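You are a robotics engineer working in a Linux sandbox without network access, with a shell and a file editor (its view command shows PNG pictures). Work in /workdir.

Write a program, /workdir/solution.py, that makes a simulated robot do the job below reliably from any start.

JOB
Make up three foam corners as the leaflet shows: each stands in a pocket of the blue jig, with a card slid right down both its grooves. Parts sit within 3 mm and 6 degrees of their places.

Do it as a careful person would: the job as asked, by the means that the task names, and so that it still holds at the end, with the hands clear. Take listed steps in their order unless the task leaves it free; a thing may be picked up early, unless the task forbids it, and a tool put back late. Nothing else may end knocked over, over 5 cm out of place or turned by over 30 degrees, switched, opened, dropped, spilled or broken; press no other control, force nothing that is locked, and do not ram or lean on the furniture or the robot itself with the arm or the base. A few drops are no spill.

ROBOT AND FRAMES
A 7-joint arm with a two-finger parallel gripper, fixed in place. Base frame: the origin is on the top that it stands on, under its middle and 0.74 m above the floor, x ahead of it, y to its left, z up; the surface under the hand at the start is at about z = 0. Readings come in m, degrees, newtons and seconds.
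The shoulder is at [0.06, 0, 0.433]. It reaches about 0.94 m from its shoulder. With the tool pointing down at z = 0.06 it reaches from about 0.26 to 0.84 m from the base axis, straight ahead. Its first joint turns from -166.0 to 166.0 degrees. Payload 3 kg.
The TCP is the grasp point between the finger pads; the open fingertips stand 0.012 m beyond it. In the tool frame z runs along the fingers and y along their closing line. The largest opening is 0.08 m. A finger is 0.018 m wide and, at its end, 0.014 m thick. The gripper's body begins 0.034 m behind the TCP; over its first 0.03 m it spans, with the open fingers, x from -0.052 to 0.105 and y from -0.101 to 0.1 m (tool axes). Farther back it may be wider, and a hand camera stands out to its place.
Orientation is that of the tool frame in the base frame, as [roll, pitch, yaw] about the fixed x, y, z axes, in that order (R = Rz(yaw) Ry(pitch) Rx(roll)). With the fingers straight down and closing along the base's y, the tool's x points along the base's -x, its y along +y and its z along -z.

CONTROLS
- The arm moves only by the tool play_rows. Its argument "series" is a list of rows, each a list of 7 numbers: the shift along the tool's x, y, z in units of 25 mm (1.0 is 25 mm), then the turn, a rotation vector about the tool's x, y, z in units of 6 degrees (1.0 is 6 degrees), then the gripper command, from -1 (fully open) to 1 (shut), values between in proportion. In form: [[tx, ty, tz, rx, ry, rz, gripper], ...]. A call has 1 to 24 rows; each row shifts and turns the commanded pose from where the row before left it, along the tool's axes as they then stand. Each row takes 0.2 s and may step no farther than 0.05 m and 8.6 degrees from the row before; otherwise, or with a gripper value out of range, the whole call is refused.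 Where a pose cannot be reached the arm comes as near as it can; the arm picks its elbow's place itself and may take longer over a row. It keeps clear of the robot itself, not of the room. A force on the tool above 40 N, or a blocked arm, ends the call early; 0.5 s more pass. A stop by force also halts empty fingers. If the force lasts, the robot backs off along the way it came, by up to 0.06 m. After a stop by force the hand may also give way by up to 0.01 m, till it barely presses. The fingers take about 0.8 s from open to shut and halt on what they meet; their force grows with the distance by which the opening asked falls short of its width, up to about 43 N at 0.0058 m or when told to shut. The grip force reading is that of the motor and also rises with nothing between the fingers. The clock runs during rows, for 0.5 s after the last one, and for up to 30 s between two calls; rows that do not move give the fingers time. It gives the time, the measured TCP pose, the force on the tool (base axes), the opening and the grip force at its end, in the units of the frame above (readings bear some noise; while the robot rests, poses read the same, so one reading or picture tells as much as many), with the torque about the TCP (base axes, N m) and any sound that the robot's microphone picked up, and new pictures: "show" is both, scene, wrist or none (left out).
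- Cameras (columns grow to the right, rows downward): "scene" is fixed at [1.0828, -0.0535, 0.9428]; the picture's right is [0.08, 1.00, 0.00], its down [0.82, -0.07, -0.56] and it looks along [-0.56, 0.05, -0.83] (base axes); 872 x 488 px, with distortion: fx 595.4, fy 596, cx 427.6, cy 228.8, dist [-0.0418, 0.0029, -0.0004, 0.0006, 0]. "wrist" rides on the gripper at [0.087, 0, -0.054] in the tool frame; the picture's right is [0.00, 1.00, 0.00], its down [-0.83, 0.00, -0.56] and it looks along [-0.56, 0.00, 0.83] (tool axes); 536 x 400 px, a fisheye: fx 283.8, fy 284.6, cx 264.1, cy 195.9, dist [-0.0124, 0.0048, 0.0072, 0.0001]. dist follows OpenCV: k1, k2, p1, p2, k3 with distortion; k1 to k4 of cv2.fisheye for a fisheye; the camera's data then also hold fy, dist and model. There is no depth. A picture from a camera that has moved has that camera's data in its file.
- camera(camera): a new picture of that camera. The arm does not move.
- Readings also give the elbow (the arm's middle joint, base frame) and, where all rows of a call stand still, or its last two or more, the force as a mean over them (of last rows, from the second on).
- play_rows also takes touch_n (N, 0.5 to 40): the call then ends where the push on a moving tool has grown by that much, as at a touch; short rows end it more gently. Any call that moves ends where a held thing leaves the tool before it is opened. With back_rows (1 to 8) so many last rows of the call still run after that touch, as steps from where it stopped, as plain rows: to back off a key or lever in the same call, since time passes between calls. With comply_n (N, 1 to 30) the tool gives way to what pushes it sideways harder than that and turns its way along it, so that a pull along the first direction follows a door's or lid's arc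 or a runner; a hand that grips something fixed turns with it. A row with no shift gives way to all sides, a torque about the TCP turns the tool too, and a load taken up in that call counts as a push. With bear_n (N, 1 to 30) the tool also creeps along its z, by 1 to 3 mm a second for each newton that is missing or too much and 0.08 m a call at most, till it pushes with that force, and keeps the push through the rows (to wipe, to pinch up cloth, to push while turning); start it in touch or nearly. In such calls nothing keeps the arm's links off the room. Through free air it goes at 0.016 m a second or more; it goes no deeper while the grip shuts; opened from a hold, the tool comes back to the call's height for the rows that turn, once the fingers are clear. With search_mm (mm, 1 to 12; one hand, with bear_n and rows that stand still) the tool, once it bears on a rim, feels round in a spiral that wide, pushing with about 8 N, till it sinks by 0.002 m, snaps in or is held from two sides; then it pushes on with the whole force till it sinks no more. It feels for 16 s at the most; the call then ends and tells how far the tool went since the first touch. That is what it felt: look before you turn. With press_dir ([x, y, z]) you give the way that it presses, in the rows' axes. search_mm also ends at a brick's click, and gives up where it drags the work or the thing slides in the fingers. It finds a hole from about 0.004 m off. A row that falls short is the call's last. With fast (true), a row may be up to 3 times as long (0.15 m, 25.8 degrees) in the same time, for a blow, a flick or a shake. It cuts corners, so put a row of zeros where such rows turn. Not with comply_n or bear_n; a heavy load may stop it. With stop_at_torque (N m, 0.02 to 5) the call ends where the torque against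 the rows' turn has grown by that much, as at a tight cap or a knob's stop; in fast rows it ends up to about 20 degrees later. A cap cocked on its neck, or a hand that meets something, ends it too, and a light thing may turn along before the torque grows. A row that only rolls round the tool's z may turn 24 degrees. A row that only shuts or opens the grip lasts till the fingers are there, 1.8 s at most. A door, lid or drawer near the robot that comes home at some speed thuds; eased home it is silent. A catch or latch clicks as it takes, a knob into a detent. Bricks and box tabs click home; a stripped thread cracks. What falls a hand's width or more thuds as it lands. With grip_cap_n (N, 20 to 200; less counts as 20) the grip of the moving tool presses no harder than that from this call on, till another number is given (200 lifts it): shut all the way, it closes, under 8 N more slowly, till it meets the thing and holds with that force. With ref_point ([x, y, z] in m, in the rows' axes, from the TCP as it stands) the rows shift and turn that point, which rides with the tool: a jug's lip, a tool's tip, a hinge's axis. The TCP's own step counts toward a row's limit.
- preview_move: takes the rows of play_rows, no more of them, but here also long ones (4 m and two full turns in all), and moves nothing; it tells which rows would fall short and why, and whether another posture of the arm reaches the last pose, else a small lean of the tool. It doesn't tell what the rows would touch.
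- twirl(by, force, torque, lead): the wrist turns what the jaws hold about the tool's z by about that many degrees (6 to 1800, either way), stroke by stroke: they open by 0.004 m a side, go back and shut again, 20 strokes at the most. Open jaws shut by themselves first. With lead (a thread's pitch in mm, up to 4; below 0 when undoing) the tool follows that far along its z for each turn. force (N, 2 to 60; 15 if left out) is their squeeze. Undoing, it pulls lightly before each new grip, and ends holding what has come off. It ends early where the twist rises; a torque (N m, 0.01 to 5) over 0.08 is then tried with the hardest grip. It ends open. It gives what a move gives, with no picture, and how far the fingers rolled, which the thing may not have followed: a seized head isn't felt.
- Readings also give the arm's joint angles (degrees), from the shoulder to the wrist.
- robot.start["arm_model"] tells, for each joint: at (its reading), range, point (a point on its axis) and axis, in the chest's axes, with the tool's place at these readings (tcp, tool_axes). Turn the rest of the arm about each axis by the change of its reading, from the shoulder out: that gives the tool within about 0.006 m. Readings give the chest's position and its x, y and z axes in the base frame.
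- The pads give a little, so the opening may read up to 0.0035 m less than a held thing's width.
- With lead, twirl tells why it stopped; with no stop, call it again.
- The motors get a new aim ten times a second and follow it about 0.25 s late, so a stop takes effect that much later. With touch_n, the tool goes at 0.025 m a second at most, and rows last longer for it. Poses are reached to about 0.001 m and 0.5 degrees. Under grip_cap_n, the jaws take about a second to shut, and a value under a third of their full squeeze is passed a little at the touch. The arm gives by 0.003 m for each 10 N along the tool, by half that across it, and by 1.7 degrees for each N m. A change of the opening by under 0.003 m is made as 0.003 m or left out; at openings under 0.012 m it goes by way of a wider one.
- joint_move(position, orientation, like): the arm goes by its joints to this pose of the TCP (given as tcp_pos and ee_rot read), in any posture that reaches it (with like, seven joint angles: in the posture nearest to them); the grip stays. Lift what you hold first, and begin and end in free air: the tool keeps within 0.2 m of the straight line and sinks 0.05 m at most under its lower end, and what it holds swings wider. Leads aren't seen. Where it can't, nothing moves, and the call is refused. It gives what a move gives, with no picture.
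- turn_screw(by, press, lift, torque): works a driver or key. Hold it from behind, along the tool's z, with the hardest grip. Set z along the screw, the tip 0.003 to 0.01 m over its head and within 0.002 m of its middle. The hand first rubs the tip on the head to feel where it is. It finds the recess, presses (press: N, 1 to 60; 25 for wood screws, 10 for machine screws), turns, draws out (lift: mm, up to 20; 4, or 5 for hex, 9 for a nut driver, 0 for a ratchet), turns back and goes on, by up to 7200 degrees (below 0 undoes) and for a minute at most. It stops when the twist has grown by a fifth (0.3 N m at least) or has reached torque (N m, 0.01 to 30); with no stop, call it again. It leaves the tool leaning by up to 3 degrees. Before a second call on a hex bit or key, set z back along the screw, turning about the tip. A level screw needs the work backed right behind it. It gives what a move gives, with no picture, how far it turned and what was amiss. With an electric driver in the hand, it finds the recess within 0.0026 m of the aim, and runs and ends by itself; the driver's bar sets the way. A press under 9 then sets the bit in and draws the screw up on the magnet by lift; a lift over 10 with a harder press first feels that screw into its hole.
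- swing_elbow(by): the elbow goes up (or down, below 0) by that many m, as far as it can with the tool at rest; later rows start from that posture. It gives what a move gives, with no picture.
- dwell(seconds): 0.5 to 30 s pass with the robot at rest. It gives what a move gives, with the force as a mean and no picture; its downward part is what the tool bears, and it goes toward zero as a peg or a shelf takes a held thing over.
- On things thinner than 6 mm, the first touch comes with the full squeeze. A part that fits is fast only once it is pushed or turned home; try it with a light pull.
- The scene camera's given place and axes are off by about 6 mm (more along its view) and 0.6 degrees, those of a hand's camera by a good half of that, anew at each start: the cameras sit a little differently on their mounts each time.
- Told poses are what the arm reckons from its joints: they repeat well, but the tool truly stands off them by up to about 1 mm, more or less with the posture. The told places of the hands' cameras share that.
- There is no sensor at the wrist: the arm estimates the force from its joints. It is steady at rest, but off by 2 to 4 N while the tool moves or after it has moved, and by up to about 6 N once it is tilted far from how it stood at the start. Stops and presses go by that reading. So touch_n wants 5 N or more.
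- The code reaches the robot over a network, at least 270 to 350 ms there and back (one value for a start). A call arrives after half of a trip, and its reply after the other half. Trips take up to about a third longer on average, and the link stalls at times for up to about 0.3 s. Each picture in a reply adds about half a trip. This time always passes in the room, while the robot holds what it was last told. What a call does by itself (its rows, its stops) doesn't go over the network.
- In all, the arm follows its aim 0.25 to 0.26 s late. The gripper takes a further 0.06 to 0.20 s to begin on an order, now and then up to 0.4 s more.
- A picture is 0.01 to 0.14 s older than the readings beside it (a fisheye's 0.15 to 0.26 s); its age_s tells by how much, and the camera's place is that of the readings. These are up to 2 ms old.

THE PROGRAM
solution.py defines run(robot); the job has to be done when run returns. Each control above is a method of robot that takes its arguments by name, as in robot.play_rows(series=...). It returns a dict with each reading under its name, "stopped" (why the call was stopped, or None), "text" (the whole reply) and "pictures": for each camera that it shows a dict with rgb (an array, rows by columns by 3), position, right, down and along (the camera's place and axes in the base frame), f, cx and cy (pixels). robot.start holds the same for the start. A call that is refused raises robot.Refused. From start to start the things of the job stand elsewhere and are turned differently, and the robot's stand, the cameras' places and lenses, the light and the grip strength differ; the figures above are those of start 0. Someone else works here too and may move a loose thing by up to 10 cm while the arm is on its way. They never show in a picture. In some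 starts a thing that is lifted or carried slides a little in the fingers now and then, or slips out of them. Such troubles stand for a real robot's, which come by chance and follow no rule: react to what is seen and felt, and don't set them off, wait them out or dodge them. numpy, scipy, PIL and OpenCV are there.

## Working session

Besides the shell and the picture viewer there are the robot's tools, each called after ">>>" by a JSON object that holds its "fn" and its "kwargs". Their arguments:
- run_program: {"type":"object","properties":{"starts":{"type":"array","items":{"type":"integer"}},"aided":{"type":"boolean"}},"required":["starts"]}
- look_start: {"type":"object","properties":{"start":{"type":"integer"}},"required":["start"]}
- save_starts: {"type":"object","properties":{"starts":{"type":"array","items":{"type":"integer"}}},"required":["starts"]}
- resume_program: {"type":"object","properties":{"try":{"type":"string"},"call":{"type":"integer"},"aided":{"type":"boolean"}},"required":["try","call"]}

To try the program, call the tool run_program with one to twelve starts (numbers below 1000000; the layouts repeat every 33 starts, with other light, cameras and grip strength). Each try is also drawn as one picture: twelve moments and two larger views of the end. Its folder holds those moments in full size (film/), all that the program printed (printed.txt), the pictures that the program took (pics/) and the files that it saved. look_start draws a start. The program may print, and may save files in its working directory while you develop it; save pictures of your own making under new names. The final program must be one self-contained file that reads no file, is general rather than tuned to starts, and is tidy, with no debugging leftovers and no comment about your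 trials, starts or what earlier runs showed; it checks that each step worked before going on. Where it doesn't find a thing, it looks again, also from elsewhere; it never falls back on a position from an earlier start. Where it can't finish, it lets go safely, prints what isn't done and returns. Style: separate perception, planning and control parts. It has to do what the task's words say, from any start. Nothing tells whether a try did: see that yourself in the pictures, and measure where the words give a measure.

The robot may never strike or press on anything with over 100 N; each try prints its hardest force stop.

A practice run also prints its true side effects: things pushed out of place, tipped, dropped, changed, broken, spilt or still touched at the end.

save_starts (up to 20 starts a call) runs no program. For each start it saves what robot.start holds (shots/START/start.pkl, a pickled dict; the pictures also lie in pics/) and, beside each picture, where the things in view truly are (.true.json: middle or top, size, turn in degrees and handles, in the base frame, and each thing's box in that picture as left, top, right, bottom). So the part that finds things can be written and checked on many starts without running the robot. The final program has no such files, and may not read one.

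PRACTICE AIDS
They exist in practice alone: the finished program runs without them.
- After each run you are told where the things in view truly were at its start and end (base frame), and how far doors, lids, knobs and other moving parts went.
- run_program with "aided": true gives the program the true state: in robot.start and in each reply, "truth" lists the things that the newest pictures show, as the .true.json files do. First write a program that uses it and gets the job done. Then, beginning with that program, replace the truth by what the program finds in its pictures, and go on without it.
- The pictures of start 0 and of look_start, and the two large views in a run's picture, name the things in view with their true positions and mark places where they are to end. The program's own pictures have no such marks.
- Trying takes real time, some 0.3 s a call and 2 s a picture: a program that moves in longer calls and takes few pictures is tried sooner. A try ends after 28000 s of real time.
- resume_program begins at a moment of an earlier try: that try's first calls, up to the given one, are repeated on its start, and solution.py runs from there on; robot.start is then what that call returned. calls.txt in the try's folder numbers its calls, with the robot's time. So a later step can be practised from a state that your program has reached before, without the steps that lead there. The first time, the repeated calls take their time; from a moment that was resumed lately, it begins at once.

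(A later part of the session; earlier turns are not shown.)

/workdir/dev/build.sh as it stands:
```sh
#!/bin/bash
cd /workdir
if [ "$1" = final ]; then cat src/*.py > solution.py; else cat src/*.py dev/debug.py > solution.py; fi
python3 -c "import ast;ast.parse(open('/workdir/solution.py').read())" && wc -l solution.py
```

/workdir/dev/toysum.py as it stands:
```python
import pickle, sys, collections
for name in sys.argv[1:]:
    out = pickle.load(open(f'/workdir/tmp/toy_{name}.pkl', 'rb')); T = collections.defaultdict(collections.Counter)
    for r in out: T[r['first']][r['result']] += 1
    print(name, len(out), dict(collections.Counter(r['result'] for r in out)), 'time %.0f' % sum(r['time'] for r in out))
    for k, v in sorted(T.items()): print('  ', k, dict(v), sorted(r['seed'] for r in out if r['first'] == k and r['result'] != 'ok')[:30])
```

>>> {"fn": "run_program", "kwargs": {"starts": [137,138,139,140,141,143,144,145,146,147,148,149]}}

```text
start 137: the program ran to its end; ended at 673 s after 318 calls; force stops 0; side effects: none; picture: runs/067_start137/film.png
truly, at the start (base frame, m): corner jig middle [0.464, 0.358, 0.015], turned 157.0 degrees; grooved foam corner middle [0.858, 0.275, 0.056], turned -176.0 degrees; kraft facing card middle [0.217, 0.394, 0.047], turned 180.0 degrees; kraft facing card middle [0.217, 0.335, 0.047], turned 180.0 degrees; grooved foam corner middle [0.732, 0.277, 0.056], turned -88.0 degrees; kraft facing card middle [0.217, 0.284, 0.047], turned 180.0 degrees; kraft facing card middle [0.133, 0.39, 0.047], turned 180.0 degrees; grooved foam corner middle [0.778, 0.49, 0.054], turned 44.0 degrees; kraft facing card middle [0.133, 0.335, 0.047], turned 180.0 degrees; kraft facing card middle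 [0.133, 0.28, 0.047], turned 180.0 degrees; card stand middle [0.175, 0.337, 0.012], turned 180.0 degrees
truly, at the end (base frame, m): corner jig middle [0.464, 0.358, 0.015], turned 157.0 degrees; grooved foam corner middle [0.462, 0.362, 0.064], turned 157.0 degrees; kraft facing card middle [0.547, 0.301, 0.073], turned 158.0 degrees; kraft facing card middle [0.444, 0.345, 0.073], turned 157.0 degrees; grooved foam corner middle [0.565, 0.319, 0.064], turned 157.0 degrees; kraft facing card middle [0.339, 0.388, 0.073], turned 157.0 degrees; kraft facing card middle [0.592, 0.32, 0.073], turned 67.0 degrees; grooved foam corner middle [0.357, 0.406, 0.064], turned 158.0 degrees; kraft facing card middle [0.488, 0.363, 0.073], turned 67.0 degrees; kraft facing card middle [0.383, 0.407, 0.073], turned 67.0 degrees; card stand middle [0.176, 0.337, 0.012], turned 180.0 degrees
Setback: the corner isn't where it was.
Setback: the card has slid in the fingers.
Setback: the card has slid in the fingers.
Done: three corners are made up.

start 138: the program ran to its end; ended at 562 s after 274 calls; force stops 0; side effects: none; picture: runs/067_start138/film.png
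truly, at the start (base frame, m): corner jig middle [0.413, 0.301, 0.015], turned -106.0 degrees; grooved foam corner middle [0.883, 0.277, 0.055], turned -150.0 degrees; kraft facing card middle [0.166, 0.348, 0.047], turned 173.0 degrees; kraft facing card middle [0.159, 0.29, 0.047], turned 173.0 degrees; grooved foam corner middle [0.679, 0.237, 0.056], turned -69.0 degrees; kraft facing card middle [0.153, 0.238, 0.047], turned 173.0 degrees; kraft facing card middle [0.082, 0.354, 0.047], turned 173.0 degrees; grooved foam corner middle [0.697, 0.375, 0.056], turned 112.0 degrees; kraft facing card middle [0.076, 0.3, 0.047], turned 173.0 degrees; kraft facing card middle [0.069, 0.245, 0.047], turned 173.0 degrees; card stand middle [0.118, 0.296, 0.012], turned 173.0 degrees
truly, at the end (base frame, m): corner jig middle [0.413, 0.301, 0.015], turned -105.0 degrees; grooved foam corner middle [0.378, 0.19, 0.064], turned -105.0 degrees; kraft facing card middle [0.459, 0.392, 0.073], turned 74.0 degrees; kraft facing card middle [0.428, 0.284, 0.073], turned 75.0 degrees; grooved foam corner middle [0.439, 0.409, 0.064], turned -106.0 degrees; kraft facing card middle [0.398, 0.174, 0.073], turned 75.0 degrees; kraft facing card middle [0.435, 0.434, 0.073], turned 164.0 degrees; grooved foam corner middle [0.408, 0.3, 0.064], turned -105.0 degrees; kraft facing card middle [0.404, 0.325, 0.073], turned 165.0 degrees; kraft facing card middle [0.374, 0.217, 0.073], turned 165.0 degrees; card stand middle [0.12, 0.297, 0.012], turned 174.0 degrees
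Done: three corners are made up.

start 139: the program ran to its end; ended at 567 s after 262 calls; force stops 0; side effects: none; picture: runs/067_start139/film.png
truly, at the start (base frame, m): corner jig middle [0.465, 0.337, 0.015], turned -180.0 degrees; grooved foam corner middle [0.852, 0.285, 0.056], turned -175.0 degrees; kraft facing card middle [0.217, 0.392, 0.047], turned 179.0 degrees; kraft facing card middle [0.216, 0.334, 0.047], turned 179.0 degrees; grooved foam corner middle [0.726, 0.284, 0.056], turned -87.0 degrees; kraft facing card middle [0.216, 0.282, 0.047], turned 179.0 degrees; kraft facing card middle [0.133, 0.39, 0.047], turned 179.0 degrees; grooved foam corner middle [0.79, 0.48, 0.055], turned 24.0 degrees; kraft facing card middle [0.132, 0.335, 0.047], turned 179.0 degrees; kraft facing card middle [0.132, 0.28, 0.047], turned 179.0 degrees; corner leaflet middle [0.5, 0.041, 0.133], turned -165.0 degrees; card stand middle [0.174, 0.336, 0.012], turned 179.0 degrees
truly, at the end (base frame, m): corner jig middle [0.465, 0.337, 0.015], turned -180.0 degrees; grooved foam corner middle [0.462, 0.341, 0.064], turned -180.0 degrees; kraft facing card middle [0.564, 0.316, 0.073], turned -1.0 degrees; kraft facing card middle [0.451, 0.317, 0.073], turned 0.0 degrees; grooved foam corner middle [0.575, 0.34, 0.064], turned 180.0 degrees; kraft facing card middle [0.339, 0.318, 0.073], turned 180.0 degrees; kraft facing card middle [0.598, 0.351, 0.073], turned 91.0 degrees; grooved foam corner middle [0.349, 0.341, 0.064], turned 180.0 degrees; kraft facing card middle [0.486, 0.353, 0.073], turned 89.0 degrees; kraft facing card middle [0.373, 0.353, 0.073], turned 89.0 degrees; card stand middle [0.173, 0.337, 0.012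], turned 179.0 degrees
Done: three corners are made up.

start 140: the program ran to its end; ended at 600 s after 283 calls; force stops 0; side effects: none; picture: runs/067_start140/film.png
truly, at the start (base frame, m): corner jig middle [0.549, -0.054, 0.015], turned -134.0 degrees; grooved foam corner middle [0.759, -0.392, 0.056], turned 123.0 degrees; kraft facing card middle [0.438, 0.127, 0.047], turned 140.0 degrees; kraft facing card middle [0.401, 0.082, 0.047], turned 140.0 degrees; grooved foam corner middle [0.699, -0.282, 0.056], turned -149.0 degrees; kraft facing card middle [0.367, 0.043, 0.047], turned 140.0 degrees; kraft facing card middle [0.372, 0.178, 0.047], turned 140.0 degrees; grooved foam corner middle [0.882, -0.252, 0.057], turned -95.0 degrees; kraft facing card middle [0.337, 0.136, 0.047], turned 140.0 degrees; kraft facing card middle [0.301, 0.094, 0.047], turned 140.0 degrees; card stand middle [0.37, 0.11, 0.012], turned 140.0 degrees
truly, at the end (base frame, m): corner jig middle [0.549, -0.054, 0.015], turned -134.0 degrees; grooved foam corner middle [0.545, -0.055, 0.064], turned -134.0 degrees; kraft facing card middle [0.633, 0.003, 0.073], turned 46.0 degrees; kraft facing card middle [0.554, -0.079, 0.073], turned 46.0 degrees; grooved foam corner middle [0.623, 0.027, 0.064], turned -134.0 degrees; kraft facing card middle [0.476, -0.16, 0.073], turned 46.0 degrees; kraft facing card middle [0.632, 0.052, 0.073], turned 135.0 degrees; grooved foam corner middle [0.466, -0.136, 0.064], turned -134.0 degrees; kraft facing card middle [0.553, -0.03, 0.073], turned -45.0 degrees; kraft facing card middle [0.474, -0.111, 0.073], turned -44.0 degrees; card stand middle [0.37, 0.111, 0.012], turned 139.0 degrees
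Setback: the corner isn't where it was.
Done: three corners are made up.

start 141: the program ran to its end; ended at 589 s after 282 calls; force stops 0; side effects: none; picture: runs/067_start141/film.png
truly, at the start (base frame, m): corner jig middle [0.387, 0.333, 0.015], turned 92.0 degrees; grooved foam corner middle [0.784, 0.264, 0.056], turned 168.0 degrees; kraft facing card middle [0.167, 0.394, 0.047], turned 180.0 degrees; kraft facing card middle [0.167, 0.335, 0.047], turned 180.0 degrees; grooved foam corner middle [0.663, 0.301, 0.056], turned -104.0 degrees; kraft facing card middle [0.167, 0.284, 0.047], turned 180.0 degrees; kraft facing card middle [0.083, 0.39, 0.047], turned 180.0 degrees; grooved foam corner middle [0.8, 0.471, 0.054], turned -18.0 degrees; kraft facing card middle [0.083, 0.335, 0.047], turned 180.0 degrees; kraft facing card middle [0.083, 0.28, 0.047], turned 180.0 degrees; corner leaflet middle [0.397, 0.002, 0.133], turned 175.0 degrees; corner board middle [0.741, 0.341, 0.003], turned 164.0 degrees
truly, at the end (base frame, m): corner jig middle [0.387, 0.333, 0.015], turned 92.0 degrees; grooved foam corner middle [0.391, 0.336, 0.064], turned 92.0 degrees; kraft facing card middle [0.369, 0.233, 0.073], turned 91.0 degrees; kraft facing card middle [0.367, 0.346, 0.073], turned 92.0 degrees; grooved foam corner middle [0.393, 0.223, 0.064], turned 91.0 degrees; kraft facing card middle [0.364, 0.459, 0.073], turned 91.0 degrees; kraft facing card middle [0.405, 0.2, 0.073], turned 1.0 degrees; grooved foam corner middle [0.388, 0.449, 0.064], turned 91.0 degrees; kraft facing card middle [0.403, 0.313, 0.073], turned 1.0 degrees; kraft facing card middle [0.399, 0.426, 0.073], turned -178.0 degrees;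 card stand middle [0.124, 0.338, 0.012], turned 180.0 degrees
Done: three corners are made up.

start 143: the program ran to its end; ended at 563 s after 272 calls; force stops 0; side effects: none; picture: runs/067_start143/film.png
truly, at the start (base frame, m): corner jig middle [0.447, 0.365, 0.015], turned 73.0 degrees; grooved foam corner middle [0.837, 0.265, 0.056], turned 166.0 degrees; kraft facing card middle [0.228, 0.391, 0.047], turned 161.0 degrees; kraft facing card middle [0.209, 0.336, 0.047], turned 161.0 degrees; grooved foam corner middle [0.718, 0.306, 0.056], turned -106.0 degrees; kraft facing card middle [0.192, 0.287, 0.047], turned 161.0 degrees; kraft facing card middle [0.148, 0.415, 0.047], turned 161.0 degrees; grooved foam corner middle [0.817, 0.404, 0.056], turned 75.0 degrees; kraft facing card middle [0.13, 0.363, 0.047], turned 161.0 degrees; kraft facing card middle [0.112, 0.311, 0.047], turned 161.0 degrees; corner leaflet middle [0.528, 0.023, 0.133], turned 169.0 degrees; corner board middle [0.797, 0.343, 0.003], turned 162.0 degrees
truly, at the end (base frame, m): corner jig middle [0.447, 0.365, 0.015], turned 73.0 degrees; grooved foam corner middle [0.451, 0.367, 0.064], turned 73.0 degrees; kraft facing card middle [0.398, 0.277, 0.073], turned 74.0 degrees; kraft facing card middle [0.431, 0.384, 0.073], turned 73.0 degrees; grooved foam corner middle [0.418, 0.26, 0.064], turned 73.0 degrees; kraft facing card middle [0.465, 0.492, 0.073], turned 73.0 degrees; kraft facing card middle [0.422, 0.235, 0.073], turned 163.0 degrees; grooved foam corner middle [0.485, 0.475, 0.064], turned 73.0 degrees; kraft facing card middle [0.455, 0.342, 0.073], turned 163.0 degrees; kraft facing card middle [0.488, 0.449, 0.073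], turned 163.0 degrees; card stand middle [0.17, 0.352, 0.012], turned 161.0 degrees
Setback: stopped in row 8: the held thing left the tool; the commanded pose is now the measured one.
Done: three corners are made up.

start 144: the program ran to its end; ended at 665 s after 319 calls; force stops 0; side effects: none; picture: runs/067_start144/film.png
truly, at the start (base frame, m): corner jig middle [0.427, 0.342, 0.015], turned 104.0 degrees; grooved foam corner middle [0.893, 0.227, 0.056], turned -156.0 degrees; kraft facing card middle [0.217, 0.394, 0.047], turned 180.0 degrees; kraft facing card middle [0.217, 0.335, 0.047], turned 180.0 degrees; grooved foam corner middle [0.726, 0.312, 0.056], turned 69.0 degrees; kraft facing card middle [0.217, 0.284, 0.047], turned 180.0 degrees; kraft facing card middle [0.133, 0.39, 0.047], turned 180.0 degrees; grooved foam corner middle [0.816, 0.487, 0.053], turned 99.0 degrees; kraft facing card middle [0.133, 0.335, 0.047], turned 180.0 degrees; kraft facing card middle [0.133, 0.28, 0.047], turned 180.0 degrees; card stand middle [0.175, 0.337, 0.012], turned 180.0 degrees
truly, at the end (base frame, m): corner jig middle [0.427, 0.342, 0.015], turned 104.0 degrees; grooved foam corner middle [0.429, 0.346, 0.064], turned 104.0 degrees; kraft facing card middle [0.431, 0.24, 0.073], turned 104.0 degrees; kraft facing card middle [0.403, 0.35, 0.073], turned 105.0 degrees; grooved foam corner middle [0.457, 0.236, 0.064], turned 104.0 degrees; kraft facing card middle [0.376, 0.462, 0.073], turned 103.0 degrees; kraft facing card middle [0.474, 0.216, 0.073], turned 14.0 degrees; grooved foam corner middle [0.402, 0.456, 0.064], turned 103.0 degrees; kraft facing card middle [0.446, 0.326, 0.073], turned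 14.0 degrees; kraft facing card middle [0.418, 0.436, 0.073], turned 13.0 degrees; card stand middle [0.175, 0.337, 0.012], turned 180.0 degrees
Setback: stopped in row 6: the held thing left the tool; the commanded pose is now the measured one.
Done: three corners are made up.

start 145: the program ran to its end; ended at 566 s after 278 calls; force stops 0; side effects: none; picture: runs/067_start145/film.png
truly, at the start (base frame, m): corner jig middle [0.461, -0.126, 0.015], turned 135.0 degrees; grooved foam corner middle [0.695, -0.448, 0.056], turned 139.0 degrees; kraft facing card middle [0.326, 0.09, 0.047], turned 135.0 degrees; kraft facing card middle [0.285, 0.048, 0.047], turned 135.0 degrees; grooved foam corner middle [0.607, -0.357, 0.056], turned -133.0 degrees; kraft facing card middle [0.248, 0.012, 0.047], turned 135.0 degrees; kraft facing card middle [0.264, 0.147, 0.047], turned 135.0 degrees; grooved foam corner middle [0.807, -0.245, 0.052], turned 92.0 degrees; kraft facing card middle [0.225, 0.108, 0.047], turned 135.0 degrees; kraft facing card middle [0.186, 0.069, 0.047], turned 135.0 degrees; corner leaflet middle [0.254, -0.377, 0.133], turned 147.0 degrees
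truly, at the end (base frame, m): corner jig middle [0.461, -0.126, 0.015], turned 135.0 degrees; grooved foam corner middle [0.46, -0.121, 0.064], turned 135.0 degrees; kraft facing card middle [0.517, -0.21, 0.073], turned -45.0 degrees; kraft facing card middle [0.435, -0.13, 0.073], turned -45.0 degrees; grooved foam corner middle [0.541, -0.201, 0.064], turned 135.0 degrees; kraft facing card middle [0.356, -0.051, 0.073], turned -45.0 degrees; kraft facing card middle [0.565, -0.21, 0.073], turned 45.0 degrees; grooved foam corner middle [0.381, -0.041, 0.064], turned 135.0 degrees; kraft facing card middle [0.485, -0.13, 0.073], turned 45.0 degrees; kraft facing card middle [0.405, -0.05, 0.073], turned 45.0 degrees; card stand middle [0.256, 0.079, 0.012], turned 135.0 degrees
Done: three corners are made up.

start 146: the program ran to its end; ended at 572 s after 261 calls; force stops 0; side effects: none; picture: runs/067_start146/film.png
truly, at the start (base frame, m): corner jig middle [0.429, 0.357, 0.015], turned 140.0 degrees; grooved foam corner middle [0.87, 0.263, 0.056], turned 119.0 degrees; kraft facing card middle [0.167, 0.394, 0.047], turned 180.0 degrees; kraft facing card middle [0.167, 0.335, 0.047], turned 180.0 degrees; grooved foam corner middle [0.682, 0.277, 0.056], turned -88.0 degrees; kraft facing card middle [0.167, 0.284, 0.047], turned 180.0 degrees; kraft facing card middle [0.083, 0.39, 0.047], turned 180.0 degrees; grooved foam corner middle [0.745, 0.401, 0.056], turned 93.0 degrees; kraft facing card middle [0.083, 0.335, 0.047], turned 180.0 degrees; kraft facing card middle [0.083, 0.28, 0.047], turned 180.0 degrees; corner leaflet middle [0.426, 0.001, 0.133], turned -166.0 degrees
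truly, at the end (base frame, m): corner jig middle [0.429, 0.357, 0.015], turned 140.0 degrees; grooved foam corner middle [0.341, 0.434, 0.064], turned 140.0 degrees; kraft facing card middle [0.494, 0.279, 0.073], turned 140.0 degrees; kraft facing card middle [0.407, 0.351, 0.073], turned 141.0 degrees; grooved foam corner middle [0.517, 0.29, 0.064], turned 140.0 degrees; kraft facing card middle [0.318, 0.423, 0.073], turned 140.0 degrees; kraft facing card middle [0.542, 0.283, 0.073], turned 50.0 degrees; grooved foam corner middle [0.43, 0.362, 0.064], turned 140.0 degrees; kraft facing card middle [0.455, 0.356, 0.073], turned 50.0 degrees; kraft facing card middle [0.367, 0.428, 0.073], turned 50.0 degrees; card stand middle [0.125, 0.337, 0.012], turned 180.0 degrees
Done: three corners are made up.

start 147: the program ran to its end; ended at 589 s after 284 calls; force stops 0; side effects: none; picture: runs/067_start147/film.png
truly, at the start (base frame, m): corner jig middle [0.422, 0.354, 0.015], turned -58.0 degrees; grooved foam corner middle [0.846, 0.27, 0.056], turned 177.0 degrees; kraft facing card middle [0.217, 0.394, 0.047], turned 180.0 degrees; kraft facing card middle [0.217, 0.335, 0.047], turned 180.0 degrees; grooved foam corner middle [0.721, 0.287, 0.056], turned -95.0 degrees; kraft facing card middle [0.217, 0.284, 0.047], turned 180.0 degrees; kraft facing card middle [0.133, 0.39, 0.047], turned 180.0 degrees; grooved foam corner middle [0.799, 0.402, 0.056], turned 86.0 degrees; kraft facing card middle [0.133, 0.335, 0.047], turned 180.0 degrees; kraft facing card middle [0.133, 0.28, 0.047], turned 180.0 degrees; card stand middle [0.175, 0.337, 0.012], turned 180.0 degrees
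truly, at the end (base frame, m): corner jig middle [0.422, 0.354, 0.015], turned -58.0 degrees; grooved foam corner middle [0.422, 0.349, 0.064], turned -58.0 degrees; kraft facing card middle [0.386, 0.449, 0.073], turned 122.0 degrees; kraft facing card middle [0.447, 0.353, 0.073], turned 122.0 degrees; grooved foam corner middle [0.361, 0.445, 0.064], turned -58.0 degrees; kraft facing card middle [0.505, 0.257, 0.073], turned 122.0 degrees; kraft facing card middle [0.339, 0.459, 0.073], turned 32.0 degrees; grooved foam corner middle [0.479, 0.253, 0.064], turned -58.0 degrees; kraft facing card middle [0.4, 0.363, 0.073], turned 32.0 degrees; kraft facing card middle [0.457, 0.267, 0.073], turned 32.0 degrees; card stand middle [0.175, 0.337, 0.012], turned 180.0 degrees
Setback: the card has slid in the fingers.
Done: three corners are made up.

start 148: the program ran to its end; ended at 1294 s after 586 calls; force stops 0; side effects: none; picture: runs/067_start148/film.png
truly, at the start (base frame, m): corner jig middle [0.492, 0.356, 0.015], turned 100.0 degrees; grooved foam corner middle [0.882, 0.234, 0.056], turned -115.0 degrees; kraft facing card middle [0.217, 0.394, 0.047], turned 180.0 degrees; kraft facing card middle [0.217, 0.335, 0.047], turned 180.0 degrees; grooved foam corner middle [0.737, 0.296, 0.056], turned -88.0 degrees; kraft facing card middle [0.217, 0.284, 0.047], turned 180.0 degrees; kraft facing card middle [0.133, 0.39, 0.047], turned 180.0 degrees; grooved foam corner middle [0.78, 0.492, 0.053], turned 110.0 degrees; kraft facing card middle [0.133, 0.335, 0.047], turned 180.0 degrees; kraft facing card middle [0.133, 0.28, 0.047], turned 180.0 degrees; card stand middle [0.175, 0.337, 0.012], turned 180.0 degrees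; corner leaflet middle [0.516, 0.013, 0.133], turned 166.0 degrees
truly, at the end (base frame, m): corner jig middle [0.492, 0.356, 0.015], turned 100.0 degrees; grooved foam corner middle [0.493, 0.361, 0.064], turned 100.0 degrees; kraft facing card middle [0.488, 0.255, 0.073], turned 100.0 degrees; kraft facing card middle [0.468, 0.367, 0.073], turned 100.0 degrees; grooved foam corner middle [0.513, 0.249, 0.064], turned 100.0 degrees; kraft facing card middle [0.449, 0.477, 0.073], turned 101.0 degrees; kraft facing card middle [0.527, 0.228, 0.073], turned 10.0 degrees; grooved foam corner middle [0.475, 0.471, 0.064], turned 101.0 degrees; kraft facing card middle [0.508, 0.34, 0.073], turned 10.0 degrees; kraft facing card middle [0.49, 0.45, 0.073], turned 11.0 degrees; card stand middle [0.175, 0.338, 0.012], turned -180.0 degrees
Setback: stopped in row 12: the held thing left the tool; the commanded pose is now the measured one.
Setback: the corner isn't where it was.
Done: three corners are made up.

start 149: the program ran to its end; ended at 1186 s after 510 calls; force stops 1, the hardest at 40 N; side effects: none; picture: runs/067_start149/film.png
truly, at the start (base frame, m): corner jig middle [0.465, 0.337, 0.015], turned -180.0 degrees; grooved foam corner middle [0.88, 0.249, 0.056], turned -111.0 degrees; kraft facing card middle [0.217, 0.394, 0.047], turned 180.0 degrees; kraft facing card middle [0.217, 0.335, 0.047], turned 180.0 degrees; grooved foam corner middle [0.732, 0.277, 0.056], turned -88.0 degrees; kraft facing card middle [0.217, 0.284, 0.047], turned 180.0 degrees; kraft facing card middle [0.133, 0.39, 0.047], turned 180.0 degrees; grooved foam corner middle [0.778, 0.466, 0.056], turned -48.0 degrees; kraft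 facing card middle [0.133, 0.335, 0.047], turned 180.0 degrees; kraft facing card middle [0.133, 0.28, 0.047], turned 180.0 degrees; corner leaflet middle [0.532, 0.017, 0.133], turned 165.0 degrees
truly, at the end (base frame, m): corner jig middle [0.465, 0.337, 0.015], turned 180.0 degrees; grooved foam corner middle [0.349, 0.34, 0.064], turned 180.0 degrees; kraft facing card middle [0.563, 0.316, 0.073], turned 1.0 degrees; kraft facing card middle [0.451, 0.316, 0.073], turned 0.0 degrees; grooved foam corner middle [0.574, 0.34, 0.064], turned -180.0 degrees; kraft facing card middle [0.373, 0.351, 0.073], turned 90.0 degrees; kraft facing card middle [0.597, 0.352, 0.073], turned 90.0 degrees; grooved foam corner middle [0.461, 0.34, 0.064], turned 180.0 degrees; kraft facing card middle [0.484, 0.352, 0.073], turned 90.0 degrees; kraft facing card middle [0.338, 0.317, 0.073], turned 180.0 degrees; card stand middle [0.175, 0.337, 0.012], turned 179.0 degrees
Setback: the card has slid in the fingers.
Setback: stopped in row 7: the held thing left the tool; the commanded pose is now the measured one.
Done: three corners are made up.
```

```bash
cd /workdir; cat dev/measure.py; head -c 1200 tmp/ends58.txt; echo; ls runs/067_start137 runs/067_start137/film; cat tmp/g.out; python3 dev/toysum.py g; pgrep -af toyrun | head -3 | cut -c1-100; cmp solution.py tmp/final_067.py && echo same
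```

```text
exec(open('/workdir/dev/lib.py').read())
# each line: start | jig x y yaw | foams (x y z yaw)x3 | cards (x y z yaw)x6, in mm
for line in open(sys.argv[1]):
    if not line.strip(): continue
    st, jig, foams, cards = line.split('|')
    jx, jy, jyaw = map(float, jig.split())
    F = np.array(foams.split(), float).reshape(-1, 4); C = np.array(cards.split(), float).reshape(-1, 4)
    best = None
    for dy in np.arange(-0.5, 0.51, 0.1):   # the jig's turn is told to a degree
        J = level_pose(jx * MM, jy * MM, 0, jyaw + dy); fe, ce, fa, ca, rel = [], [], [], [], []
        for P in POCKETS:
            want = transform(J @ P, FOAM.middle) / MM; f = F[np.linalg.norm(F[:, :3] - want, axis=1).argmin()]
            fe.append(np.linalg.norm(f[:3] - want)); fa.append(abs((f[3] - jyaw + 180) % 360 - 180))
            for G in GROOVES:
                want = transform(J @ P @ G, CARD.middle) / MM; c = C[np.linalg.norm(C[:, :3] - want, axis=1).argmin()]
                ce.append(np.linalg.norm(c[:3] - want)); ca.append(abs((c[3] - yaw_of(J @ P @ G) + 90) % 180 - 90))
                rel.append(np.linalg.norm(c[:3] - transform(level_pose(f[0] * MM, f[1] * MM, 0.014, f[3]) @ G, CARD.middle) / MM))
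        s = np.sum(np.square(fe + ce))
        if best is None or s < best[0]: best = (s, max(fe), max(fa), max(ce), max(ca), max(rel))
    print(st, 'foam %.1f mm %.0f deg; card (jig frame) %.1f mm %.0f deg; card (foam frame) %.1f mm' % best[1:], len(F), len(C))
113|429 357 140|342 434 64 140 516 290 64 141 429 361 64 140|493 278 73 140 406 350 73 140 318 423 73 140 541 283 73 51 454 354 73 50 367 427 73 50
114|422 354 -58|422 349 64 -58 363 445 64 -58 480 253 64 -58|389 449 73 122 448 352 73 122 505 256 73 122 341 459 73 31 401 364 73 31 458 267 73 32
115|492 356 100|494 361 64 100 514 248 64 99 475 471 64 99|489 255 73 99 468 367 73 100 450 478 73 100 528 227 73 9 509 340 73 10 489 449 73 9
116|465 337 180|462 341 64 -180 576 341 64 180 349 341 64 180|565 317 73 0 451 317 73 0 339 317 73 180 599 352 73 91 485 351 73 90 373 351 73 90
117|494 -123 -96|478 -239 64 -96 502 -14 64 -96 490 -126 64 -97|524 -27 73 84 512 -140 73 83 500 -251 73 84 494 11 73 -6 482 -102 73 -7 469 -215 73 -6
118|498 361 50|575 450 64 50 431 277 64 50 503 363 64 50|419 300 73 50 491 386 73 50 564 473 73 50 424 251 73 140 496 338 73 140 569 424 73 140
119|448 305 144|447 309 64 144 537 243 64 144 356 377 64 143|514 230 73 144 425 295 73 144 333 364 73 143 562 238 73 54 472 303 73 53 382 371 73 53
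120|423 370 -101|398 257 64 -101 439 479 64 -101 419 367 64 -101|461 465 73 79 441 352 73 79 418 243 73 79 432 504 73 169 413 392 73 169 392 282 73 169
121|433 370 77|461 48
runs/067_start137:
calls.txt
film
film.png
pics
printed.txt
solution.py

runs/067_start137/film:
00_0s.png
01_19s.png
02_58s.png
03_92s.png
04_121s.png
05_159s.png
06_201s.png
07_260s.png
08_325s.png
09_453s.png
10_559s.png
11_673s.png
217
g 180 {'ok': 149, 'pocket': 20, 'stuck': 11} time 4257
   foam {'ok': 41, 'pocket': 2} [96, 170]
   foam+card {'ok': 3, 'pocket': 1} [360]
   foam+jig {'ok': 37, 'stuck': 3, 'pocket': 12} [40, 61, 112, 131, 168, 186, 193, 224, 232, 255, 257, 303, 313, 337, 368]
   foam+jig+stand {'ok': 3} []
   jig {'pocket': 5, 'ok': 57, 'stuck': 8} [9, 11, 42, 62, 109, 184, 187, 197, 259, 314, 333, 392, 395]
   jig+stand {'ok': 7} []
   jig+stand+card {'ok': 1} []
same
```

```bash
cd /workdir; cat > tmp/ends67.txt <<'E'
137|464 358 157|462 362 64 157 565 319 64 157 357 406 64 158|547 301 73 158 444 345 73 157 339 388 73 157 592 320 73 67 488 363 73 67 383 407 73 67
138|413 301 -105|378 190 64 -105 439 409 64 -106 408 300 64 -105|459 392 73 74 428 284 73 75 398 174 73 75 435 434 73 164 404 325 73 165 374 217 73 165
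139|465 337 -180|462 341 64 -180 575 340 64 180 349 341 64 180|564 316 73 -1 451 317 73 0 339 318 73 180 598 351 73 91 486 353 73 89 373 353 73 89
140|549 -54 -134|545 -55 64 -134 623 27 64 -134 466 -136 64 -134|633 3 73 46 554 -79 73 46 476 -160 73 46 632 52 73 135 553 -30 73 -45 474 -111 73 -44
141|387 333 92|391 336 64 92 393 223 64 91 388 449 64 91|369 233 73 91 367 346 73 92 364 459 73 91 405 200 73 1 403 313 73 1 399 426 73 -178
143|447 365 73|451 367 64 73 418 260 64 73 485 475 64 73|398 277 73 74 431 384 73 73 465 492 73 73 422 235 73 163 455 342 73 163 488 449 73 163
144|427 342 104|429 346 64 104 457 236 64 104 402 456 64 103|431 240 73 104 403 350 73 105 376 462 73 103 474 216 73 14 446 326 73 14 418 436 73 13
145|461 -126 135|460 -121 64 135 541 -201 64 135 381 -41 64 135|517 -210 73 -45 435 -130 73 -45 356 -51 73 -45 565 -210 73 45 485 -130 73 45 405 -50 73 45
146|429 357 140|341 434 64 140 517 290 64 140 430 362 64 140|494 279 73 140 407 351 73 141 318 423 73 140 542 283 73 50 455 356 73 50 367 428 73 50
147|422 354 -58|422 349 64 -58 361 445 64 -58 479 253 64 -58|386 449 73 122 447 353 73 122 505 257 73 122 339 459 73 32 400 363 73 32 457 267 73 32
148|492 356 100|493 361 64 100 513 249 64 100 475 471 64 101|488 255 73 100 468 367 73 100 449 477 73 101 527 228 73 10 508 340 73 10 490 450 73 11
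149|465 337 180|349 340 64 180 574 340 64 -180 461 340 64 180|563 316 73 1 451 316 73 0 373 351 73 90 597 352 73 90 484 352 73 90 338 317 73 180
E
python3 dev/measure.py tmp/ends67.txt
```

```text
137 foam 1.7 mm 1 deg; card (jig frame) 1.6 mm 1 deg; card (foam frame) 2.7 mm 3 6
138 foam 1.7 mm 1 deg; card (jig frame) 2.8 mm 0 deg; card (foam frame) 2.7 mm 3 6
139 foam 0.9 mm 0 deg; card (jig frame) 2.3 mm 1 deg; card (foam frame) 2.0 mm 3 6
140 foam 1.0 mm 0 deg; card (jig frame) 2.0 mm 1 deg; card (foam frame) 2.1 mm 3 6
141 foam 1.0 mm 1 deg; card (jig frame) 1.9 mm 1 deg; card (foam frame) 2.0 mm 3 6
143 foam 1.0 mm 0 deg; card (jig frame) 2.2 mm 1 deg; card (foam frame) 2.2 mm 3 6
144 foam 0.7 mm 1 deg; card (jig frame) 2.5 mm 1 deg; card (foam frame) 2.5 mm 3 6
145 foam 1.2 mm 0 deg; card (jig frame) 1.8 mm 0 deg; card (foam frame) 2.6 mm 3 6
146 foam 1.6 mm 0 deg; card (jig frame) 2.1 mm 0 deg; card (foam frame) 1.7 mm 3 6
147 foam 1.5 mm 0 deg; card (jig frame) 2.0 mm 0 deg; card (foam frame) 2.3 mm 3 6
148 foam 2.1 mm 1 deg; card (jig frame) 2.8 mm 1 deg; card (foam frame) 2.1 mm 3 6
149 foam 0.9 mm 0 deg; card (jig frame) 1.8 mm 1 deg; card (foam frame) 2.4 mm 3 6
```

View /workdir/runs/067_start149/film.png

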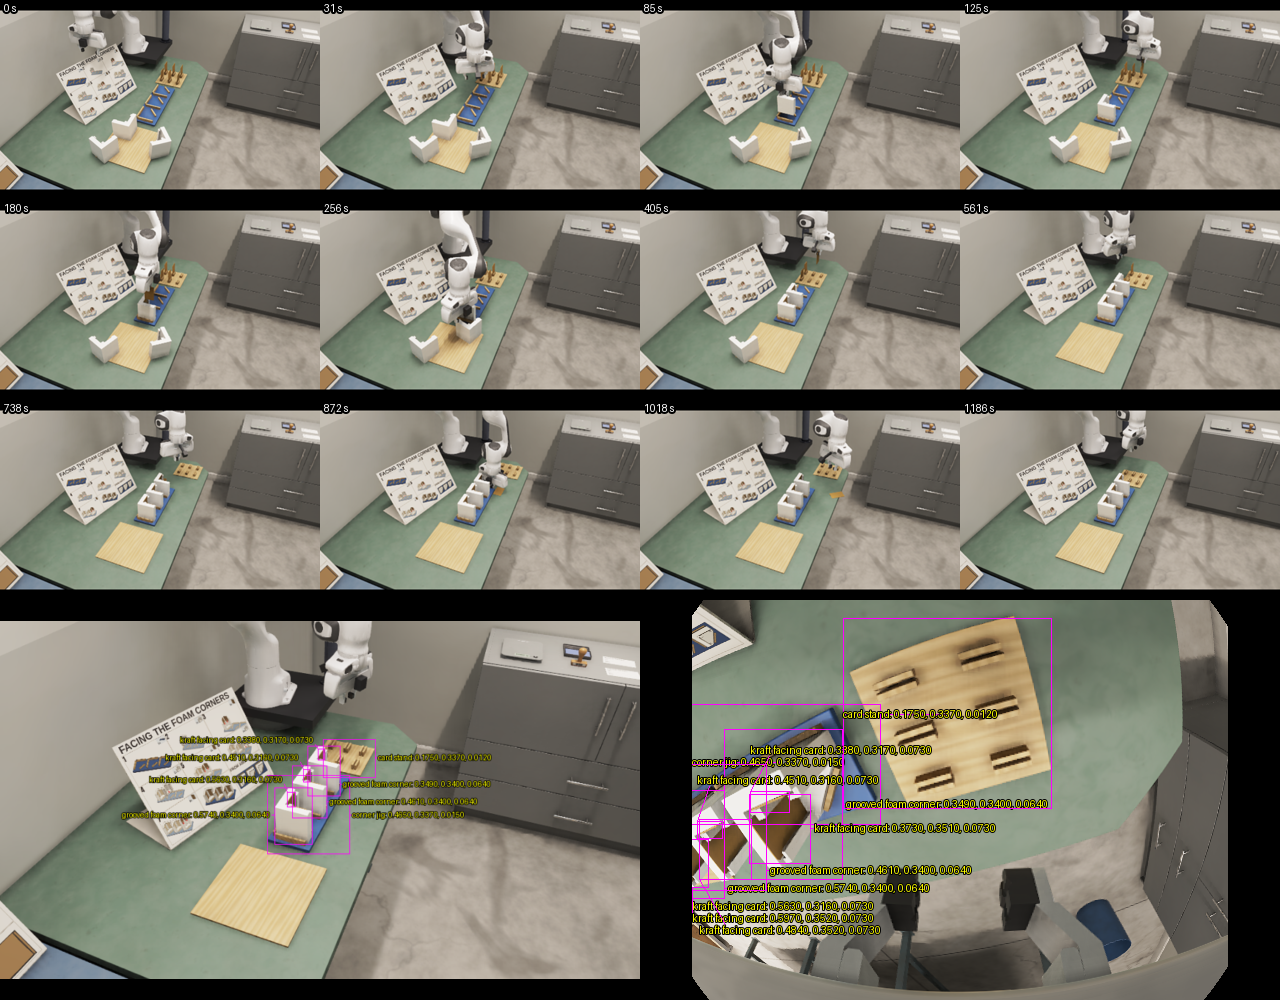

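```bash
cd /workdir; head -3 runs/067_start149/calls.txt | cut -c1-300; grep -n -i "force\|stop" runs/067_start149/calls.txt | cut -c1-260 | head -30; cat src/e_control.py
```

```text
1 0.9 s play_rows
2 2.2 s play_rows
3 8.5 s play_rows

# ======================================================================================
# Control
# ======================================================================================

ROW_SHIFT, ROW_TURN, ROWS_A_CALL, FULL_OPENING = 25 * MM, 6.0, 24, 80 * MM
FOAM_SQUEEZE, CARD_SQUEEZE, TOUCH = 25, 200, 8  # newtons; 200 leaves the grip without a cap


class Arm:
    """Moves the tool through poses and keeps the newest readings."""

    def __init__(self, robot, reach, obstacles):
        self.robot, self.reach, self.obstacles = robot, reach, obstacles
        self._read(robot.start)
        self.aim, self.asked_opening = self.tool, self.opening

    def _read(self, reply):
        self.reply, self.opening = reply, reply["gripper_width"]
        self.tool = make_pose(reply["tcp_pos"], Rotation.from_euler("xyz", reply["ee_rot"], degrees=True).as_matrix())

    def _call(self, control, **arguments):
        try:
            return control(**arguments)
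        except self.robot.Refused as refusal:
            raise Trouble(f"the robot refused a call ({refusal})") from None

    def _rows(self, poses):
        grip = float(np.clip(1 - 2 * self.asked_opening / FULL_OPENING, -1, 1))
        return [[*(step[:3] / ROW_SHIFT).tolist(), *(step[3:] / ROW_TURN).tolist(), grip]
                for step in map(step_between, [self.aim] + poses, poses)]

    def _play(self, poses, **options):
        """Play rows through the poses; gives why that ended early, or None."""
        for first in range(0, len(poses), ROWS_A_CALL):
            part = poses[first:first + ROWS_A_CALL]
            self._read(self._call(self.robot.play_rows, series=self._rows(part), **options))
            distance, angle = apart(part[-1], self.tool)
            if self.reply["stopped"] or distance > 12 * MM or angle > 4 or "out of reach" in self.reply["text"]:
                self.aim = self.tool
                return self.reply["stopped"] or "the arm fell short"
            self.aim = part[-1] @ step_pose(0.3 * step_between(part[-1], self.tool))
        return None

    def move(self, *goals, stride=40 * MM):
        """Go through the poses on straight lines, with a short halt at each."""
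        poses = []
        for start, goal in zip((self.aim,) + goals, goals):
            distance, angle = apart(start, goal)
            if distance > 0.05 * MM or angle > 0.05:
                poses += poses[-1:] + self.reach.path(start, goal, stride)
        stop = self._play(poses)
        if stop:
            raise Trouble(stop)

    def travel(self, goal, height=TRAVEL_HEIGHT):
        """Up to a height that clears the things, across, and down to the goal."""
        above, over = plan_crossing(self.reach, self.aim, goal, height, self.obstacles)
        if self.reach.radius(self.aim) < INNER_RADIUS or self._wound():
            self.move(above)
            self.raise_elbow()
            if self._wound():
                self.straighten()
            above = self.aim
        self.move(above, over, goal)
        self.raise_elbow()

    def feel(self, goal, stride=4 * MM, touch=TOUCH):
        """Creep to a pose; gives how far short of it something stops the tool twice over."""
        short = np.inf
        while True:
            start = self.aim
            stop = self._play(self.reach.path(start, goal, stride), touch_n=touch)
            before, short = short, apart(self.tool, goal)[0]
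            if not stop or short < 1.5 * MM or before - short < 2 * MM:
                return short
            self._play([shifted(self.aim, 3 * MM * unit(start[:3, 3] - goal[:3, 3]))])

    def slide(self, way):
        """Creep along a way at the present height, till it ends or something resists."""
        self._play([at_height(pose, self.aim[2, 3]) for pose in way], touch_n=1.5 * TOUCH)

    def reaches(self, goal):
        """Whether the arm could travel to a pose."""
        over = self.reach.kept_out(at_height(goal, TRAVEL_HEIGHT))
        rows = self._rows(self.reach.path(self.aim, over, 0.2, 30) + [goal])
        return "would fall short" not in self._call(self.robot.preview_move, series=rows)["text"]

    def _wound(self):
        """Whether the upper arm or the forearm has rolled far round, as they do near the robot's body."""
        _, _, upper_arm, _, forearm = self.reply["joint angles"][:5]
        return abs(upper_arm) > 60 or abs(forearm) > 90

    def raise_elbow(self):
        """Swing the elbow back up where it has sunk to one side."""
        _, shoulder, upper_arm = self.reply["joint angles"][:3]
        if abs(upper_arm) > 20 and abs(shoulder) > 5:
            self._read(self._call(self.robot.swing_elbow, by=0.3))

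    def straighten(self):
        """Go by the joints to the plain posture, high over the table."""
        pose = self.reach.upright_place(self.aim)
        with contextlib.suppress(Trouble):
            self.move(pose)
        with contextlib.suppress(Trouble):
            self.raise_elbow()
        angles = Rotation.from_matrix(pose[:3, :3]).as_euler("xyz", degrees=True)
        with contextlib.suppress(self.robot.Refused):
            self._read(self.robot.joint_move(position=pose[:3, 3].tolist(), orientation=angles.tolist(),
                                             like=self.reach.plain_posture(pose).tolist()))
        self.aim = self.tool

    def open(self, width):
        if width != self.asked_opening:
            self.asked_opening = width
            self._play([self.aim] * 2)

    def pinch(self, force):
        self.asked_opening = 0.0
        self._play([self.aim] * 2, grip_cap_n=force)

    def picture(self, camera):
        self._play([self.aim], show=camera)
        return self.reply["pictures"][camera]


class Eyes:
    """Takes pictures, and learns how the hand's camera sits and how it tints them."""

    def __init__(self, arm, start):
        wrist, scene = start["pictures"]["wrist"], start["pictures"]["scene"]
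        self.arm = arm
        self.mount, self.mount_error = inverse(arm.tool) @ camera_pose(wrist), None
        self.wrist_casts, self.scene_cast = [colour_cast(wrist["rgb"])], colour_cast(scene["rgb"])

    def wrist(self):
        picture = self.arm.picture("wrist")
        self.wrist_casts.append(colour_cast(picture["rgb"]))
        tool = make_pose(self.arm.tool[:3, 3], camera_pose(picture)[:3, :3] @ self.mount[:3, :3].T)
        cast = np.median(self.wrist_casts, axis=0)
        return View(picture, cast, tool @ self.mount, self.mount_error, tool, self.arm.opening)

    def scene(self):
        picture = self.arm.picture("scene")
        return View(picture, self.scene_cast, camera_pose(picture), tool=self.arm.tool, opening=self.arm.opening)

    def calibrate(self, views, sightings):
        """Learn the mount's error from views of the jig from several sides; gives the jig's pose."""
        jig, self.mount_error = fit_mount(views, sightings)
        return jig
```

```bash
cd /workdir; cat dev/debug.py; cat dev/inject.py; python3 dev/toysum.py g; pgrep -af toyrun | wc -l
```

```text
# ---- development tracing
import pickle as _pk, time as _tm, traceback as _tb, sys as _sys
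np.set_printoptions(precision=1, suppress=True, linewidth=200)
import builtins as _bi
_TRACE = []; _SAID = []
def print(*a):
    line = ' '.join(str(x) for x in a); _TRACE.append(line)
    if line.startswith(('Setback', 'Not done', 'CRASH', 'Done')) and line not in _SAID[-2:] + [_SAID.append(line)]: _bi.print(_T['n'], line[:1500 if line.startswith('CRASH') else 110])
_LOG = []; _T = {'truth': None, 'n': 0, 'time': 0}
_NAMES = {id(JIG): 'corner jig', id(FOAM): 'grooved foam corner', id(STAND): 'card stand', id(CARD): 'kraft facing card'}
def _pp(p): return '(%.1f %.1f %.1f y%.1f t%.1f)' % (*(p[:3, 3] * 1e3), yaw_of(p), angle_between(p[:3, 2], UP))
def _vs(solid, pose):
    ts = [t for t in (_T['truth'] or []) if t['name'] == _NAMES.get(id(solid))]
    if not ts: return ''
    c = transform(pose, solid.middle); t = min(ts, key=lambda t: np.linalg.norm(c - t['centre']))
    return ' err %s %.1f' % ((c - t['centre']) * 1e3, (yaw_of(pose) - t['yaw'] + 90) % 180 - 90)
class _Robot:
    def __init__(s, r): s.r = r; s.start = r.start; s.Refused = r.Refused
    def __getattr__(s, name):
        def call(**kw):
            rep = getattr(s.r, name)(**kw); _T['n'] += 1; _T['time'] = rep.get('time', _T['time'])
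            if rep.get('truth'): _T['truth'] = rep['truth']
            f = _sys._getframe(1); who = []
            while f and len(who) < 4:
                if not f.f_code.co_name.startswith(('_', '<')): who.append(f.f_code.co_name)
                f = f.f_back
            if 'tcp_pos' in rep:
                extra = [l for l in rep['text'].split('\n') if not l.startswith(('time','tcp_pos','ee_rot','ft_f','torque','gripper_w','grasp_f','joint','elbow','chest','stopped','mean force'))]
                print('%d %.0fs %s n%d p%s r%s w%.1f F%s q%s %s %s' % (_T['n'], rep['time'], '<'.join(who[:3]), len(kw.get('series', [])), np.array(rep['tcp_pos']) * 1e3, rep['ee_rot'], rep['gripper_width'] * 1e3,
                      rep['ft_force'], np.round(rep['joint angles']).astype(int), 'STOP ' + rep['stopped'][:150] if rep['stopped'] else '', ' | '.join(e[:120] for e in extra if e and 'pics/' not in e and 'picture' not in e)))
            else: print(_T['n'], name, rep['text'][:300])
            return rep
        return call
def _wrap_view(name):
    old = getattr(Eyes, name)
    def new(s):
        v = old(s); v.index = len(_LOG)
        _LOG.append(dict(cam=name, name=_sys._getframe(1).f_code.co_name, pic=s.arm.reply['pictures'][name], cast=v.cast, told=v.told, error=(inverse(v.told) @ v.pose) if v.calibrated else None, tool=v.tool, opening=s.arm.opening, truth=_T['truth'], call=_T['n'], fits=[]))
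        print('   VIEW', v.index, name); return v
    setattr(Eyes, name, new)
_wrap_view('wrist'); _wrap_view('scene')
_locate, _find, _fhc, _cal, _pg = locate, find_things, fit_held_card, Eyes.calibrate, plan_grasp
_depth = [0]
def _keep(view, solid, pose, merit, guess=None, others=()):
    if hasattr(view, 'index'): _LOG[view.index]['fits'].append(dict(name=_NAMES.get(id(solid)), pose=pose, merit=merit, guess=guess, others=[(_NAMES.get(id(s)), p) for s, p in others]))
def locate(view, solid, guess, doubt, others=(), *a, **k):
    pose, merit = _locate(view, solid, guess, doubt, others, *a, **k)
    if not _depth[0]:
        st = step_between(guess, pose); _keep(view, solid, pose, merit, guess, others)
        print('   locate', _NAMES.get(id(solid)), _pp(pose), 'merit %.2f' % merit, 'moved', st[:3] * 1e3, st[3:], _vs(solid, pose))
    return pose, merit
def find_things(view, kind, *a, **k):
    _depth[0] += 1; t = _tm.time(); out = _find(view, kind, *a, **k); _depth[0] -= 1
    for p, m in out[:4 if kind is FOAMS else 2]:
        if m > 0.3: print('   find', _NAMES.get(id(kind.solid)), _pp(p), 'merit %.2f' % m, _vs(kind.solid, p), '%.1fs' % (_tm.time() - t)); _keep(view, kind.solid, p, m)
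    return out
def fit_held_card(view, card, *a, **k):
    out = _fhc(view, card, *a, **k)
    if out is None: print('   held card None', _vs(CARD, card)); _keep(view, CARD, card, 0, card)
    else: st = step_between(card, out); print('   held card moved', st[:3] * 1e3, st[3:], _vs(CARD, out)); _keep(view, CARD, out, 1, card)
    return out
def _calibrate(s, *a):
    jig = _cal(s, *a); st = step_between(np.eye(4), s.mount_error)
    print('   calibrated', st[:3] * 1e3, np.round(st[3:], 2).tolist(), _pp(jig), _vs(JIG, jig)); return jig
Eyes.calibrate = _calibrate
def plan_grasp(reach, foam, *a, **k):
    out = _pg(reach, foam, *a, **k); print('   grasp', out and (out.wall, round(out.cost), out.skew, 'spare %.1f' % (reach.spare(foam @ out.tool) * 1e3))); return out
_insp = Scout.inspect
def _inspect(s, pocket):
    o, p = _insp(s, pocket); print('   OFFSET', pocket, o[:3] * 1e3, o[3:], {g: round(float(v) * 1e3) for g, v in p.items()}); return o, p
Scout.inspect = _inspect
_ins = Job.insist
def _insist(s, step, *a):
    def logged(*a):
        try: return step(*a)
        except Trouble as t:
            if 'left the tool' in str(t) or 'hold nothing' in str(t) or 'slipped' in str(t):
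                at = s.arm.tool; print('Setback DROP', 'foam' if s.held is FOAM else 'card', (at[:3, 3] * 1e3).round())
            raise
    return _ins(s, logged, *a)
Job.insist = _insist
_fs = find_stray
def find_stray(views, solid, area, things):
    t = _tm.time(); card, merit = _fs(views, solid, area, things)
    odd = [(np.round(np.array(x['centre']) * 1e3).astype(int).tolist(), x['tilt']) for x in _T['truth'] or [] if x['name'] == _NAMES[id(solid)] and (x['tilt'] > 3 if solid is FOAM else 7 < x['tilt'] < 173)]
    if card is None: print('   stray None', len(views), odd)
    else:
        for v in views[-3:]: _keep(v, solid, card, merit)
        _c = transform(card, solid.middle) * 1e3; _e = min([np.linalg.norm(_c - o[0]) for o in odd], default=-1)
        print('Done', 'card' if solid is CARD else 'foam', 'v%d/%d %.2f' % (len(views), views[-1].index, merit), _c.round(), 't%.0f n%.0f' % (tilt_of(card), np.degrees(np.arccos(abs(card[2, 1])))), '' if 0 <= _e < 4 else odd)
    return card, merit
_pn = plan_nudge
def plan_nudge(reach, card, futile, edge, things, most):
    t = _tm.time(); out = _pn(reach, card, futile, edge, things, most)
    _LOG[-1]['plan'] = (card, list(futile), dict(edge.__dict__), [(_NAMES.get(id(s)), p) for s, p in things])
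    print('Done', out and 'nudge%.0f L%.0f %s > %s %.0f' % (out[1] * 1e3, lean_of(out[0][0]), (out[0][0][:3, 3] * 1e3).round(), (out[0][-1][:2, 3] * 1e3).round(), apart(out[0][0], out[0][-1])[1]), '%.0fs' % (_tm.time() - t)); return out
_sc0 = Job.scoop_card
def _scoop(s, card, way, held):
    if abs(held[2, 2]) < .3: print('Done SIDE')
    print('Done scoop lean %.0f slant %.0f' % (lean_of(way[-1]), angle_between(held[:3, 2], -UP))); return _sc0(s, card, way, held)
Job.scoop_card = _scoop
_run = run
def run(robot):
    try: _run(_Robot(robot))
    except Exception: print('CRASH', _tb.format_exc())
    _pk.dump(_LOG, open('log.pkl', 'wb')); open('trace.txt', 'w').write('\n'.join(_TRACE) + '\n')
_mr = Job.make_room
def _mr2(s, card):
    out = _mr(s, card); print('Done make_room', out, (s.world.stand[:2, 3] * 1e3).round()); return out
Job.make_room = _mr2


# ---- fault injection: let go of what is carried
import zlib as _zl
_INJ = dict(kind='card', which=(1, 3, 5), rows=(1, 34))
class _Faulty:
    def __init__(s, r):
        s.r = r; s.start = r.start; s.Refused = r.Refused; s.count = 0; s.left = None
        s.rng = np.random.default_rng(_zl.crc32(r.start['pictures']['scene']['rgb'].tobytes()))
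    def __getattr__(s, name): return getattr(s.r, name)
    def arm_(s):
        s.count += 1
        if s.count in _INJ['which']: s.left = int(s.rng.integers(*_INJ['rows']))
    def play_rows(s, series, **kw):
        if s.left is not None and series[0][6] < 0.99: s.left = None
        if s.left is None or 'show' in kw or 'touch_n' in kw: return s.r.play_rows(series=series, **kw)
        if s.left >= len(series): s.left -= len(series); return s.r.play_rows(series=series, **kw)
        k = s.left; s.left = None
        g = 0.75 if _INJ['kind'] == 'card' else -0.4
        rows = [list(r) for r in series[:k]] + [list(r[:6]) + [g] for r in series[k:k + 3]]
        rows = rows[:21] + [[0] * 6 + [g]] * 3
        s.r.play_rows(series=rows, **kw)
        rep = dict(s.r.play_rows(series=[[0] * 6 + [1.0]] * 2)); rep['stopped'] = 'the held thing left the tool (injected)'
        return rep
_F = [None]
_draw = Job.draw_card
def _draw2(s, slot):
    if _INJ['kind'] == 'card' and not _F[0].retrying: _F[0].arm_()
    _F[0].retrying = False
    _draw(s, slot)
Job.draw_card = _draw2
_rs = Job.restock
def _restock(s):
    n = len(s.world.stocked); _rs(s); _F[0].retrying = len(s.world.stocked) > n
    print('Done restock', _F[0].retrying)
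Job.restock = _restock
_gc = Job.grip_corner
def _gc2(s, *a):
    out = _gc(s, *a)
    if _INJ['kind'] == 'foam': _F[0].arm_()
    return out
Job.grip_corner = _gc2
_run2 = run
def run(robot):
    _F[0] = _Faulty(robot); _F[0].retrying = False; _run2(_F[0])
g 180 {'ok': 149, 'pocket': 20, 'stuck': 11} time 4257
   foam {'ok': 41, 'pocket': 2} [96, 170]
   foam+card {'ok': 3, 'pocket': 1} [360]
   foam+jig {'ok': 37, 'stuck': 3, 'pocket': 12} [40, 61, 112, 131, 168, 186, 193, 224, 232, 255, 257, 303, 313, 337, 368]
   foam+jig+stand {'ok': 3} []
   jig {'pocket': 5, 'ok': 57, 'stuck': 8} [9, 11, 42, 62, 109, 184, 187, 197, 259, 314, 333, 392, 395]
   jig+stand {'ok': 7} []
   jig+stand+card {'ok': 1} []
3
```

```bash
cd /workdir; dev/build.sh
```

```text
3092 solution.py
```

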